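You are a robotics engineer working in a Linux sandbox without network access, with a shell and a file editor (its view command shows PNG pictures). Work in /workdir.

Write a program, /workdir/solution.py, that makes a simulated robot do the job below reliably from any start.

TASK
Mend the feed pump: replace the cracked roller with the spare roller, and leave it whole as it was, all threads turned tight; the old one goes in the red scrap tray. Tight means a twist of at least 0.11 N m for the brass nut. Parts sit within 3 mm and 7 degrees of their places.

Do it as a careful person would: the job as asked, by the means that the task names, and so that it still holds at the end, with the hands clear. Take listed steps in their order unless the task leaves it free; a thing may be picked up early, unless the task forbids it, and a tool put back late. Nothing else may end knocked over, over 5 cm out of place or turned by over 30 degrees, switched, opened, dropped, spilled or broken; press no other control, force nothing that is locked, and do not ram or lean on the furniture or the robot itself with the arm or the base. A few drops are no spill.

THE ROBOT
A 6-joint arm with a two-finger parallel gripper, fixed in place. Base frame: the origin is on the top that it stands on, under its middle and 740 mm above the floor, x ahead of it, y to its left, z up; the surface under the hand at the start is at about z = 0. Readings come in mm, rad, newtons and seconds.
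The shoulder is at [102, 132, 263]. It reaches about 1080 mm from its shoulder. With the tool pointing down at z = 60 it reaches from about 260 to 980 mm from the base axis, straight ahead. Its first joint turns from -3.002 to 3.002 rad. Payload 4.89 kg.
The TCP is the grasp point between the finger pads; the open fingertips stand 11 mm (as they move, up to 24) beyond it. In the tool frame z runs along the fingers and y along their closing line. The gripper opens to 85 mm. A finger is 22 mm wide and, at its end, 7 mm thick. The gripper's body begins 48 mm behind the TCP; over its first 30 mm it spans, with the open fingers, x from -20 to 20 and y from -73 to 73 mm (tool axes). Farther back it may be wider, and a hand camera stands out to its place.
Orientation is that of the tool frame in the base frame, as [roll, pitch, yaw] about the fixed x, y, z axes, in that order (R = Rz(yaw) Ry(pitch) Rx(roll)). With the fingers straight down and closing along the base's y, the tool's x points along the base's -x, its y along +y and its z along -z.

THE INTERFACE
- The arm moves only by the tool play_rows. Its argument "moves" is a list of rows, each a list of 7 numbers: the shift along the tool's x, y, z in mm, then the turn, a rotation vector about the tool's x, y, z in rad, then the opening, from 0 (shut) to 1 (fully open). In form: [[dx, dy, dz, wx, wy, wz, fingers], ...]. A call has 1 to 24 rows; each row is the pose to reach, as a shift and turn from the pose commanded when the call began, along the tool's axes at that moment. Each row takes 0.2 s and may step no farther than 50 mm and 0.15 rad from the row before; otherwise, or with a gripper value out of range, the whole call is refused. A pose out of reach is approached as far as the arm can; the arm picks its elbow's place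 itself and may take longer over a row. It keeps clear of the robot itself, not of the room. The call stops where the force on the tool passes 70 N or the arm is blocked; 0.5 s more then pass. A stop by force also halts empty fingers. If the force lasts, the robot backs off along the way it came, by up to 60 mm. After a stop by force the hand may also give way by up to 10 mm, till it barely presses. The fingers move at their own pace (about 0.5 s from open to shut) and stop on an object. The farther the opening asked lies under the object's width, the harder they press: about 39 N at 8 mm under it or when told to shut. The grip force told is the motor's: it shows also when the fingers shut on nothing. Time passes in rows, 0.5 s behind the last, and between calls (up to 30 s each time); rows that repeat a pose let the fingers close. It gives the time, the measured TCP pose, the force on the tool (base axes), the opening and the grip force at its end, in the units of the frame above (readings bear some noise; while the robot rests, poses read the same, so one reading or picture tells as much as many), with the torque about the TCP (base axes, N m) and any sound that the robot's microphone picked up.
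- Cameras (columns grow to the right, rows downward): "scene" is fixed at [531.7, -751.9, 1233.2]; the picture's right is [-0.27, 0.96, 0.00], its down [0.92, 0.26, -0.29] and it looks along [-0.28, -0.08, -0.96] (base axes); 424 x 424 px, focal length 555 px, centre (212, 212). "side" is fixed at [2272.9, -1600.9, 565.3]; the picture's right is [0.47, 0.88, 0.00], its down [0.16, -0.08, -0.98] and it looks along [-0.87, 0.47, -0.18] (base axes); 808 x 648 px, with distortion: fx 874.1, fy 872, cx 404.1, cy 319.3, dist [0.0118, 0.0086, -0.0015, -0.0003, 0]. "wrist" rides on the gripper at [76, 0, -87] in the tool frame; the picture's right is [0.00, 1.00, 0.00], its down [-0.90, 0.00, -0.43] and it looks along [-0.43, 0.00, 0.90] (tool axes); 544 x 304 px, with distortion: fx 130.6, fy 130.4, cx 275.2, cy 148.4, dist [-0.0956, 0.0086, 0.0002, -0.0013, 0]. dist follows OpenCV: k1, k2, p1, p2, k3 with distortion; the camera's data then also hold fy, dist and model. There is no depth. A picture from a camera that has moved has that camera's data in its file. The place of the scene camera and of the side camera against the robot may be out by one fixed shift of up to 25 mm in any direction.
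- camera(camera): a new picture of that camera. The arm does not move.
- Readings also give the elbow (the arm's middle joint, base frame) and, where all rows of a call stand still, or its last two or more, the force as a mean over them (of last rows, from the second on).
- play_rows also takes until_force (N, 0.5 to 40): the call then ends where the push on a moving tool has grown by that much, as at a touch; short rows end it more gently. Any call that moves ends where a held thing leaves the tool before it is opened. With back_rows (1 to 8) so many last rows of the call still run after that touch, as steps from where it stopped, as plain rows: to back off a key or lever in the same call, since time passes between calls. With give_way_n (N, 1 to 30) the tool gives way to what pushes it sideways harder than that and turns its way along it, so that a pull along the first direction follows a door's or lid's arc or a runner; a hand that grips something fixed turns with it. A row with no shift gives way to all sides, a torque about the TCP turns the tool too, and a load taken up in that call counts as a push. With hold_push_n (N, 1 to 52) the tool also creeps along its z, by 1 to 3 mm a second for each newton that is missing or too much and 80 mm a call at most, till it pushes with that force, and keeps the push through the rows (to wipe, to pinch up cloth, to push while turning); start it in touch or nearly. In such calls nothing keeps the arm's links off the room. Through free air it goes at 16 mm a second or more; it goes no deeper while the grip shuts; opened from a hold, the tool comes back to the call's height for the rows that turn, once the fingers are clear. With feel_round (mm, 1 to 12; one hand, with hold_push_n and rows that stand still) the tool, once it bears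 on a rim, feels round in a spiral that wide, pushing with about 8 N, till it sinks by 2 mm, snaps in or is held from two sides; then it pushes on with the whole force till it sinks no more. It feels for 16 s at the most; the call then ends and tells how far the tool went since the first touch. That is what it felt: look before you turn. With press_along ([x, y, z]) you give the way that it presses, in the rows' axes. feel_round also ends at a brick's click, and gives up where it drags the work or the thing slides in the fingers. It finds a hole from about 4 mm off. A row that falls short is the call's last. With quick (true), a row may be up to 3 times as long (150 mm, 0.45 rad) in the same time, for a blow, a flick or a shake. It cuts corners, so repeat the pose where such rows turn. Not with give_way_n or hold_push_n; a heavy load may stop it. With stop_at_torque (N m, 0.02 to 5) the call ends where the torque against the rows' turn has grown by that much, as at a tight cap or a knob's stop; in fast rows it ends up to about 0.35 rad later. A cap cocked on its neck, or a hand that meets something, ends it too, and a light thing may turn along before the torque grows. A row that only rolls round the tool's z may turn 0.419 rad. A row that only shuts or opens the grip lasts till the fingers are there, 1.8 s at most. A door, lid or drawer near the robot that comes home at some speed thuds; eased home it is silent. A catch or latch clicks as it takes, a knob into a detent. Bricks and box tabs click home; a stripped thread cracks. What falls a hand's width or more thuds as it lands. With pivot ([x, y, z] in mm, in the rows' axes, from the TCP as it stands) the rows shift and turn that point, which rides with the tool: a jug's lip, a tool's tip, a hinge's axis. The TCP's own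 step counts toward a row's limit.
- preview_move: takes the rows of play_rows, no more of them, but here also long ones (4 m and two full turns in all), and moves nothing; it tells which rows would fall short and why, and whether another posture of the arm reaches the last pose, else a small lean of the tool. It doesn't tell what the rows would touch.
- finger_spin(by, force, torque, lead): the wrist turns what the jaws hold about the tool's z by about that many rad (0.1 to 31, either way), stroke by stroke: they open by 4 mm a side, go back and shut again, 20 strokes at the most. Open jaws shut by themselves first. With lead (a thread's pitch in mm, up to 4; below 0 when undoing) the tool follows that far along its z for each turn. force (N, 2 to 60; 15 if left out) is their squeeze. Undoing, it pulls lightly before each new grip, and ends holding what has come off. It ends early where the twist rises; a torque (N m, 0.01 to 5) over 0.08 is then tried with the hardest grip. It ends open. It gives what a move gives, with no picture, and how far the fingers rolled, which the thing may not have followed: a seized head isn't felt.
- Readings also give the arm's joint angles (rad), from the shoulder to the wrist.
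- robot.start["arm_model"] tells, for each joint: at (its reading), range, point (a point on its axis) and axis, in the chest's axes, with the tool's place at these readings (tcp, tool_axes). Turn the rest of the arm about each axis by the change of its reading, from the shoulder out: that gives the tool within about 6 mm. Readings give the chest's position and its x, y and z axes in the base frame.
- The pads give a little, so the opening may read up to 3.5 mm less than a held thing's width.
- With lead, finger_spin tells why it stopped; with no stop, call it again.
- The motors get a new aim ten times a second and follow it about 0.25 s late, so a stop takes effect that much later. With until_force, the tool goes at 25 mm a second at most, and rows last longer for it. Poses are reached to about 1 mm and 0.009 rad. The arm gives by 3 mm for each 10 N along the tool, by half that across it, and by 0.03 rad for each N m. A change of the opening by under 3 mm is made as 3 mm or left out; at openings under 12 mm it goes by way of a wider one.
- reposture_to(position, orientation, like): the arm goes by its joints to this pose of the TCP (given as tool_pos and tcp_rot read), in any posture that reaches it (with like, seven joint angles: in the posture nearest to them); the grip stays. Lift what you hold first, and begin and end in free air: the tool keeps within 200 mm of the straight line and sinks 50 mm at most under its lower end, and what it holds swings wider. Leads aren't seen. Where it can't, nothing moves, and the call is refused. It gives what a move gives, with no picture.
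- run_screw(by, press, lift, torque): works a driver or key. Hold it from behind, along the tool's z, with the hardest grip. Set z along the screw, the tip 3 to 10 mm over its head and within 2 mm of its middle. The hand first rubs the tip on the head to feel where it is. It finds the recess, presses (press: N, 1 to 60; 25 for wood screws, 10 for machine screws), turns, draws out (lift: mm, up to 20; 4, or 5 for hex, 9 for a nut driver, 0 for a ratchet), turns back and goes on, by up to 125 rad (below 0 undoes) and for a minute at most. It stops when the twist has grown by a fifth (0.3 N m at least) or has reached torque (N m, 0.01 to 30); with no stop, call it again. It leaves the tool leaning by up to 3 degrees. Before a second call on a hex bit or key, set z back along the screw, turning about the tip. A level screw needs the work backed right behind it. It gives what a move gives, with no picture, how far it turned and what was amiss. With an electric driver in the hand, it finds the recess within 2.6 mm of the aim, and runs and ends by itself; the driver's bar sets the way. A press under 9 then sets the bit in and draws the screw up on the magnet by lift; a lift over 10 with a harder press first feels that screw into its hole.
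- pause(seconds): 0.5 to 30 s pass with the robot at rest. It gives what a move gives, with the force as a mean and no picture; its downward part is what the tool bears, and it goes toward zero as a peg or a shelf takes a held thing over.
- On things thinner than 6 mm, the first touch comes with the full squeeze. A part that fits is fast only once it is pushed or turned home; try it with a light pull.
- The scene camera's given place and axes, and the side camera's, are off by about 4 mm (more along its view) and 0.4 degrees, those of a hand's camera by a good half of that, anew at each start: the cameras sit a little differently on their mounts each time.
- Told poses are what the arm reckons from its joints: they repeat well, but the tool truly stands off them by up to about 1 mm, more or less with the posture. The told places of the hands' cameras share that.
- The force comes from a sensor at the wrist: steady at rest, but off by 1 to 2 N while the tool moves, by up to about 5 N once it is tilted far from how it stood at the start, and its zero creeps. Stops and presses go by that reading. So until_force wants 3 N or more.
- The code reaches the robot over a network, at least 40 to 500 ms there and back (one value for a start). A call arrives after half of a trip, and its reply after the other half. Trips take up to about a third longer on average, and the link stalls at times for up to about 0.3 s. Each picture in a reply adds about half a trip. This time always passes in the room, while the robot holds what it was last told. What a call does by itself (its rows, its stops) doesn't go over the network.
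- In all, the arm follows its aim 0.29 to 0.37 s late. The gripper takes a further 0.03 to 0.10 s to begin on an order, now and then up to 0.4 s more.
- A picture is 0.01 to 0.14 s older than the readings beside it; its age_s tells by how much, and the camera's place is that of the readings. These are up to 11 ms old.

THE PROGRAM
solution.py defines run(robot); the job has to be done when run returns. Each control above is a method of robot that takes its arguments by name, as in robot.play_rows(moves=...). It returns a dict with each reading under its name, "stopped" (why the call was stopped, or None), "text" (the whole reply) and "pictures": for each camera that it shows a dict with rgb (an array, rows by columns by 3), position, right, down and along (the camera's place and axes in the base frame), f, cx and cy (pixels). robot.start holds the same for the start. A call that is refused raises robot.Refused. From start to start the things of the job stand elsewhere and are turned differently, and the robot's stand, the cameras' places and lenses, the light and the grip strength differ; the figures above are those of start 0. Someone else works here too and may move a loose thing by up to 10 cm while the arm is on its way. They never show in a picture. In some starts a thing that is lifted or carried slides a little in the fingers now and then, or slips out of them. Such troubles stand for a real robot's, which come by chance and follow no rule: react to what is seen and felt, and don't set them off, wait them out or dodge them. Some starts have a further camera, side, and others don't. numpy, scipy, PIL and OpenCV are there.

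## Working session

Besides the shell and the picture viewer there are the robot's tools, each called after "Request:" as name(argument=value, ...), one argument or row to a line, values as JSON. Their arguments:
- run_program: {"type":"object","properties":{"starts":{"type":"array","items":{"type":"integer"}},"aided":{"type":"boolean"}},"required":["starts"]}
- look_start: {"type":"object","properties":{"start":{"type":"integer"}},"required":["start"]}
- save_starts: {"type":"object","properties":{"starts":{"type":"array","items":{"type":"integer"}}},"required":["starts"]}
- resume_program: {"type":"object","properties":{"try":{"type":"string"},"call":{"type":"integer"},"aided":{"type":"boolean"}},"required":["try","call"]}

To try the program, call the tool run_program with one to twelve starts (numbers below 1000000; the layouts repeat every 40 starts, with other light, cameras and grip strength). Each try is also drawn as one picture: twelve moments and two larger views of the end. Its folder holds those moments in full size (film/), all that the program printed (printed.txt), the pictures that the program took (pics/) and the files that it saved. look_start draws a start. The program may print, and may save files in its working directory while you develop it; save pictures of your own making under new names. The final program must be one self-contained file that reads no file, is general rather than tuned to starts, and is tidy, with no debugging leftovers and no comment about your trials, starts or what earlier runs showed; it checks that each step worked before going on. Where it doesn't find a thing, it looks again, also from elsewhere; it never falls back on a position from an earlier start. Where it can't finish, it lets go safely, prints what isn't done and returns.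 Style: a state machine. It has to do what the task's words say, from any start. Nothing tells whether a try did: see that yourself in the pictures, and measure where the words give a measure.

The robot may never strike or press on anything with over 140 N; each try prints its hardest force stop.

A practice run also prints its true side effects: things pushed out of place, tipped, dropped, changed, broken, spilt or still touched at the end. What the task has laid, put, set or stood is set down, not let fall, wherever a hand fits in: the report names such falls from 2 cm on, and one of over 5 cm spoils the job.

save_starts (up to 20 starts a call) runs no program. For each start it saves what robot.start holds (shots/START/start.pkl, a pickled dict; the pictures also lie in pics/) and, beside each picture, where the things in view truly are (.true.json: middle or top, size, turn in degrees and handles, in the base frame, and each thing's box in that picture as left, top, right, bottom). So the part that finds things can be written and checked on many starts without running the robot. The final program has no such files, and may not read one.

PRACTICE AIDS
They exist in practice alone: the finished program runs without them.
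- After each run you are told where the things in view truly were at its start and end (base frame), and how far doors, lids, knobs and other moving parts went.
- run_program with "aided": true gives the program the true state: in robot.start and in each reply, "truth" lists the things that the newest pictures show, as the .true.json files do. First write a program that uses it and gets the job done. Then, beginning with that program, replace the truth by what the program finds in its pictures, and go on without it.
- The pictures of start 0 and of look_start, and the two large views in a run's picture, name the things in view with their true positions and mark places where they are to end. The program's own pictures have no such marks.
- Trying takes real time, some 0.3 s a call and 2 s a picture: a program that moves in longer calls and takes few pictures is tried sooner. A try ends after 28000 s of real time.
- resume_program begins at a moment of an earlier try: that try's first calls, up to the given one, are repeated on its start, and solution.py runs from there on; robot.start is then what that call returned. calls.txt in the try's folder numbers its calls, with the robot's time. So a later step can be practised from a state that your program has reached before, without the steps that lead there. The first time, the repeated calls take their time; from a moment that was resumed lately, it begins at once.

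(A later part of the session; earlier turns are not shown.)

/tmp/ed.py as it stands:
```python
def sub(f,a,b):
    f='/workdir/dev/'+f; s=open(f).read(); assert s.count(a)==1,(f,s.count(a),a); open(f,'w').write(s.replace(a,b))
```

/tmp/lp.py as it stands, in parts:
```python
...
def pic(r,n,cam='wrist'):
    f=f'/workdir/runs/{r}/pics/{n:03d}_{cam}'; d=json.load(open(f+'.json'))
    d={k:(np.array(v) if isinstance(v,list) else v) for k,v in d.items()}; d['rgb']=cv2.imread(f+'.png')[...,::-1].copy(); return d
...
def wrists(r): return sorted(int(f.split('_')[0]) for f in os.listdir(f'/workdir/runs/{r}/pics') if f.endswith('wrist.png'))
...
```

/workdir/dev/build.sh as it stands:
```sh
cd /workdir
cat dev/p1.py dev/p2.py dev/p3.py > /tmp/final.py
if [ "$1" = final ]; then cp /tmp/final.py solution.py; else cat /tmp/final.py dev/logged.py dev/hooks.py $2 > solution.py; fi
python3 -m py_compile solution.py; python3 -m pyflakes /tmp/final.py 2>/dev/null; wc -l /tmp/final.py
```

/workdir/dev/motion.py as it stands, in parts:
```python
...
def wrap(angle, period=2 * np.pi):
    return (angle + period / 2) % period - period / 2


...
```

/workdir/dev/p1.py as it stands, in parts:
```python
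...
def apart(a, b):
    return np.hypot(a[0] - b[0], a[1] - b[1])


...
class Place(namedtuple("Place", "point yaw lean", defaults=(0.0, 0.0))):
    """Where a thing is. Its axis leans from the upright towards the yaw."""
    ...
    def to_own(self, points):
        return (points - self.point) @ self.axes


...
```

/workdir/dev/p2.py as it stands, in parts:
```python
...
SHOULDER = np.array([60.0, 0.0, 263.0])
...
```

Request:
run_program(
  starts=[34,7,16,29],
  aided=true,
)

```text
start 34: the program ran to its end; ended at 607 s after 311 calls; force stops 0; side effects: none; picture: runs/041_start34/film.png
truly, at the start (base frame, mm): spare roller middle [42.0, -881.0, 10.0], turned 178.0 degrees; pump roller middle [185.0, -749.0, 77.0], turned 0.0 degrees; pump roller middle [145.0, -749.0, 77.0], turned 0.0 degrees; roller retainer middle [165.0, -766.0, 95.0], turned 0.0 degrees; brass nut middle [165.0, -760.0, 110.0], turned 0.0 degrees; pump cover middle [165.0, -760.0, 98.0], turned 0.0 degrees; cracked roller middle [165.0, -783.0, 77.0], turned 0.0 degrees; red scrap tray inside top [435.0, -765.0, 4.0], turned 0.0 degrees; fermenter leaflet middle [330.0, -564.0, 133.0], turned 180.0 degrees; head plate middle [465.0, -345.0, 16.0], turned 180.0 degrees; fermenter vessel middle [155.0, -300.0, 68.0], turned -180.0 degrees; thumb nut middle [397.0, -200.0, 8.0], turned 180.0 degrees; impeller middle [215.0, -172.0, 9.0], turned 180.0 degrees; acidity probe middle [-21.0, -414.0, 61.0], turned 180.0 degrees; spacer sleeve middle [150.0, -165.0, 10.0], turned 180.0 degrees; scrap tray middle [435.0, -765.0, 11.0], turned 0.0 degrees
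truly, at the end (base frame, mm): spare roller middle [165.0, -783.0, 77.0], turned 178.0 degrees; pump roller middle [185.0, -749.0, 77.0], turned 0.0 degrees; pump roller middle [145.0, -749.0, 77.0], turned 0.0 degrees; roller retainer middle [165.0, -766.0, 95.0], turned 0.0 degrees; brass nut middle [165.0, -760.0, 110.0], turned 85.0 degrees; pump cover middle [165.0, -760.0, 98.0], turned 4.0 degrees; cracked roller middle [424.0, -781.0, 14.0], turned 0.0 degrees; red scrap tray inside top [435.0, -765.0, 4.0], turned 0.0 degrees; feed pump middle [165.0, -766.0, 57.0], turned 0.0 degrees; fermenter leaflet middle [330.0, -564.0, 133.0], turned 180.0 degrees; scrap tray middle [435.0, -765.0, 11.0], turned 0.0 degrees; pump leaflet middle [-129.0, -623.0, 133.0], turned -1.0 degrees
blocked retainer
Could not lift the retainer off: something is in the way of the retainer
The pump is mended.

start 7: the program ran to its end; ended at 534 s after 288 calls; force stops 0; side effects: none; picture: runs/041_start7/film.png
truly, at the start (base frame, mm): spare roller middle [47.0, -860.0, 10.0], turned -165.0 degrees; pump roller middle [185.0, -749.0, 77.0], turned 0.0 degrees; pump roller middle [145.0, -749.0, 77.0], turned 0.0 degrees; roller retainer middle [165.0, -766.0, 95.0], turned 0.0 degrees; brass nut middle [165.0, -760.0, 110.0], turned 0.0 degrees; pump cover middle [165.0, -760.0, 98.0], turned 0.0 degrees; cracked roller middle [165.0, -783.0, 77.0], turned 0.0 degrees; red scrap tray inside top [435.0, -765.0, 4.0], turned 0.0 degrees; air sparger middle [26.0, -415.0, 71.0], turned 180.0 degrees; acidity probe middle [-21.0, -414.0, 61.0], turned 180.0 degrees; harvest tube middle [3.0, -366.0, 63.0], turned -180.0 degrees; pump leaflet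 middle [-117.0, -572.0, 133.0], turned -4.0 degrees; oxygen probe middle [-69.0, -414.0, 61.0], turned 180.0 degrees; stirrer shaft middle [-45.0, -366.0, 72.0], turned -180.0 degrees; temperature probe middle [-117.0, -414.0, 61.0], turned 180.0 degrees; exhaust condenser middle [-93.0, -366.0, 54.0], turned -180.0 degrees
truly, at the end (base frame, mm): spare roller middle [165.0, -783.0, 77.0], turned -164.0 degrees; pump roller middle [185.0, -749.0, 77.0], turned 0.0 degrees; pump roller middle [145.0, -749.0, 77.0], turned 0.0 degrees; roller retainer middle [165.0, -765.0, 95.0], turned 0.0 degrees; brass nut middle [165.0, -760.0, 110.0], turned 77.0 degrees; pump cover middle [165.0, -760.0, 98.0], turned 0.0 degrees; cracked roller middle [424.0, -782.0, 14.0], turned 0.0 degrees; red scrap tray inside top [435.0, -765.0, 4.0], turned 0.0 degrees; feed pump middle [165.0, -766.0, 57.0], turned 0.0 degrees; fermenter leaflet middle [330.0, -564.0, 133.0], turned 180.0 degrees; scrap tray middle [435.0, -765.0, 11.0], turned 0.0 degrees; pump leaflet middle [-117.0, -572.0, 133.0], turned -4.0 degrees
blocked brass nut
Could not unscrew the brass nut: something is in the way of the brass nut
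The pump is mended.

start 16: the program ran to its end; ended at 536 s after 288 calls; force stops 0; side effects: none; picture: runs/041_start16/film.png
truly, at the start (base frame, mm): spare roller middle [828.0, -1.0, 10.0], turned -59.0 degrees; pump roller middle [748.0, 185.0, 77.0], turned 90.0 degrees; roller retainer middle [766.0, 165.0, 95.0], turned 90.0 degrees; brass nut middle [760.0, 165.0, 110.0], turned 90.0 degrees; pump cover middle [760.0, 165.0, 98.0], turned 90.0 degrees; cracked roller middle [783.0, 165.0, 77.0], turned 90.0 degrees; red scrap tray inside top [765.0, 435.0, 4.0], turned 90.0 degrees; thumb nut middle [200.0, 397.0, 8.0], turned -90.0 degrees; head plate middle [345.0, 465.0, 16.0], turned -90.0 degrees; fermenter leaflet middle [564.0, 330.0, 133.0], turned -90.0 degrees; fermenter vessel middle [300.0, 155.0, 68.0], turned -90.0 degrees; impeller middle [172.0, 215.0, 9.0], turned -90.0 degrees; spacer sleeve middle [165.0, 150.0, 10.0], turned -90.0 degrees; air sparger middle [415.0, 26.0, 71.0], turned -90.0 degrees; harvest tube middle [366.0, 3.0, 63.0], turned -90.0 degrees
truly, at the end (base frame, mm): spare roller middle [783.0, 165.0, 77.0], turned -59.0 degrees; pump roller middle [749.0, 185.0, 77.0], turned 94.0 degrees; roller retainer middle [766.0, 166.0, 95.0], turned 90.0 degrees; brass nut middle [760.0, 165.0, 110.0], turned 169.0 degrees; pump cover middle [760.0, 165.0, 98.0], turned 90.0 degrees; cracked roller middle [779.0, 425.0, 14.0], turned 90.0 degrees; red scrap tray inside top [765.0, 435.0, 4.0], turned 90.0 degrees; feed pump middle [766.0, 165.0, 57.0], turned 90.0 degrees; fermenter leaflet middle [564.0, 330.0, 133.0], turned -90.0 degrees; scrap tray middle [765.0, 435.0, 11.0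], turned 90.0 degrees; pump leaflet middle [582.0, -111.0, 133.0], turned 90.0 degrees
blocked retainer
Could not lift the retainer off: something is in the way of the retainer
The pump is mended.

start 29: the program ran to its end; ended at 805 s after 408 calls; force stops 0; side effects: none; picture: runs/041_start29/film.png
truly, at the start (base frame, mm): spare roller middle [546.0, -585.0, 10.0], turned -27.0 degrees; pump roller middle [625.0, -434.0, 77.0], turned 45.0 degrees; pump roller middle [596.0, -462.0, 77.0], turned 45.0 degrees; roller retainer middle [623.0, -460.0, 95.0], turned 45.0 degrees; brass nut middle [619.0, -456.0, 110.0], turned 45.0 degrees; pump cover middle [619.0, -456.0, 98.0], turned 45.0 degrees; cracked roller middle [635.0, -472.0, 77.0], turned 45.0 degrees; red scrap tray inside top [813.0, -269.0, 4.0], turned 45.0 degrees; fermenter leaflet middle [597.0, -201.0, 133.0], turned -135.0 degrees; air sparger middle [277.0, -311.0, 71.0], turned -135.0 degrees; fermenter vessel middle [286.0, -138.0, 68.0], turned -135.0 degrees; head plate middle [537.0, 49.0, 16.0], turned -135.0 degrees; harvest tube middle [225.0, -292.0, 63.0], turned -135.0 degrees; acidity probe middle [242.0, -343.0, 61.0], turned -135.0 degrees; thumb nut middle [387.0, 104.0, 8.0], turned -135.0 degrees; impeller middle [238.0, -5.0, 9.0], turned -135.0 degrees
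truly, at the end (base frame, mm): spare roller middle [635.0, -473.0, 77.0], turned -28.0 degrees; pump roller middle [625.0, -434.0, 77.0], turned 45.0 degrees; pump roller middle [597.0, -462.0, 77.0], turned 45.0 degrees; roller retainer middle [624.0, -460.0, 95.0], turned 45.0 degrees; brass nut middle [619.0, -456.0, 110.0], turned -61.0 degrees; pump cover middle [619.0, -456.0, 98.0], turned 46.0 degrees; cracked roller middle [815.0, -286.0, 14.0], turned 33.0 degrees; red scrap tray inside top [813.0, -269.0, 4.0], turned 45.0 degrees; feed pump middle [623.0, -460.0, 57.0], turned 45.0 degrees; fermenter leaflet middle [597.0, -201.0, 133.0], turned -135.0 degrees; scrap tray middle [813.0, -269.0, 11.0], turned 45.0 degrees; pump leaflet middle [294.0, -563.0, 133.0], turned 44.0 degrees
blocked retainer
Could not lift the retainer off: something is in the way of the retainer
Could not screw the brass nut on tight: the arm stopped on its way (stopped in row 1: the held thing left the tool; the commanded pose is now the measured one)
Could not screw the brass nut on tight: there is no room for the arm
Could not screw the brass nut on tight: the nut is upside down
The pump is mended.
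```

```bash
cd /workdir; sh dev/build.sh final
```

```text
1441 /tmp/final.py
```

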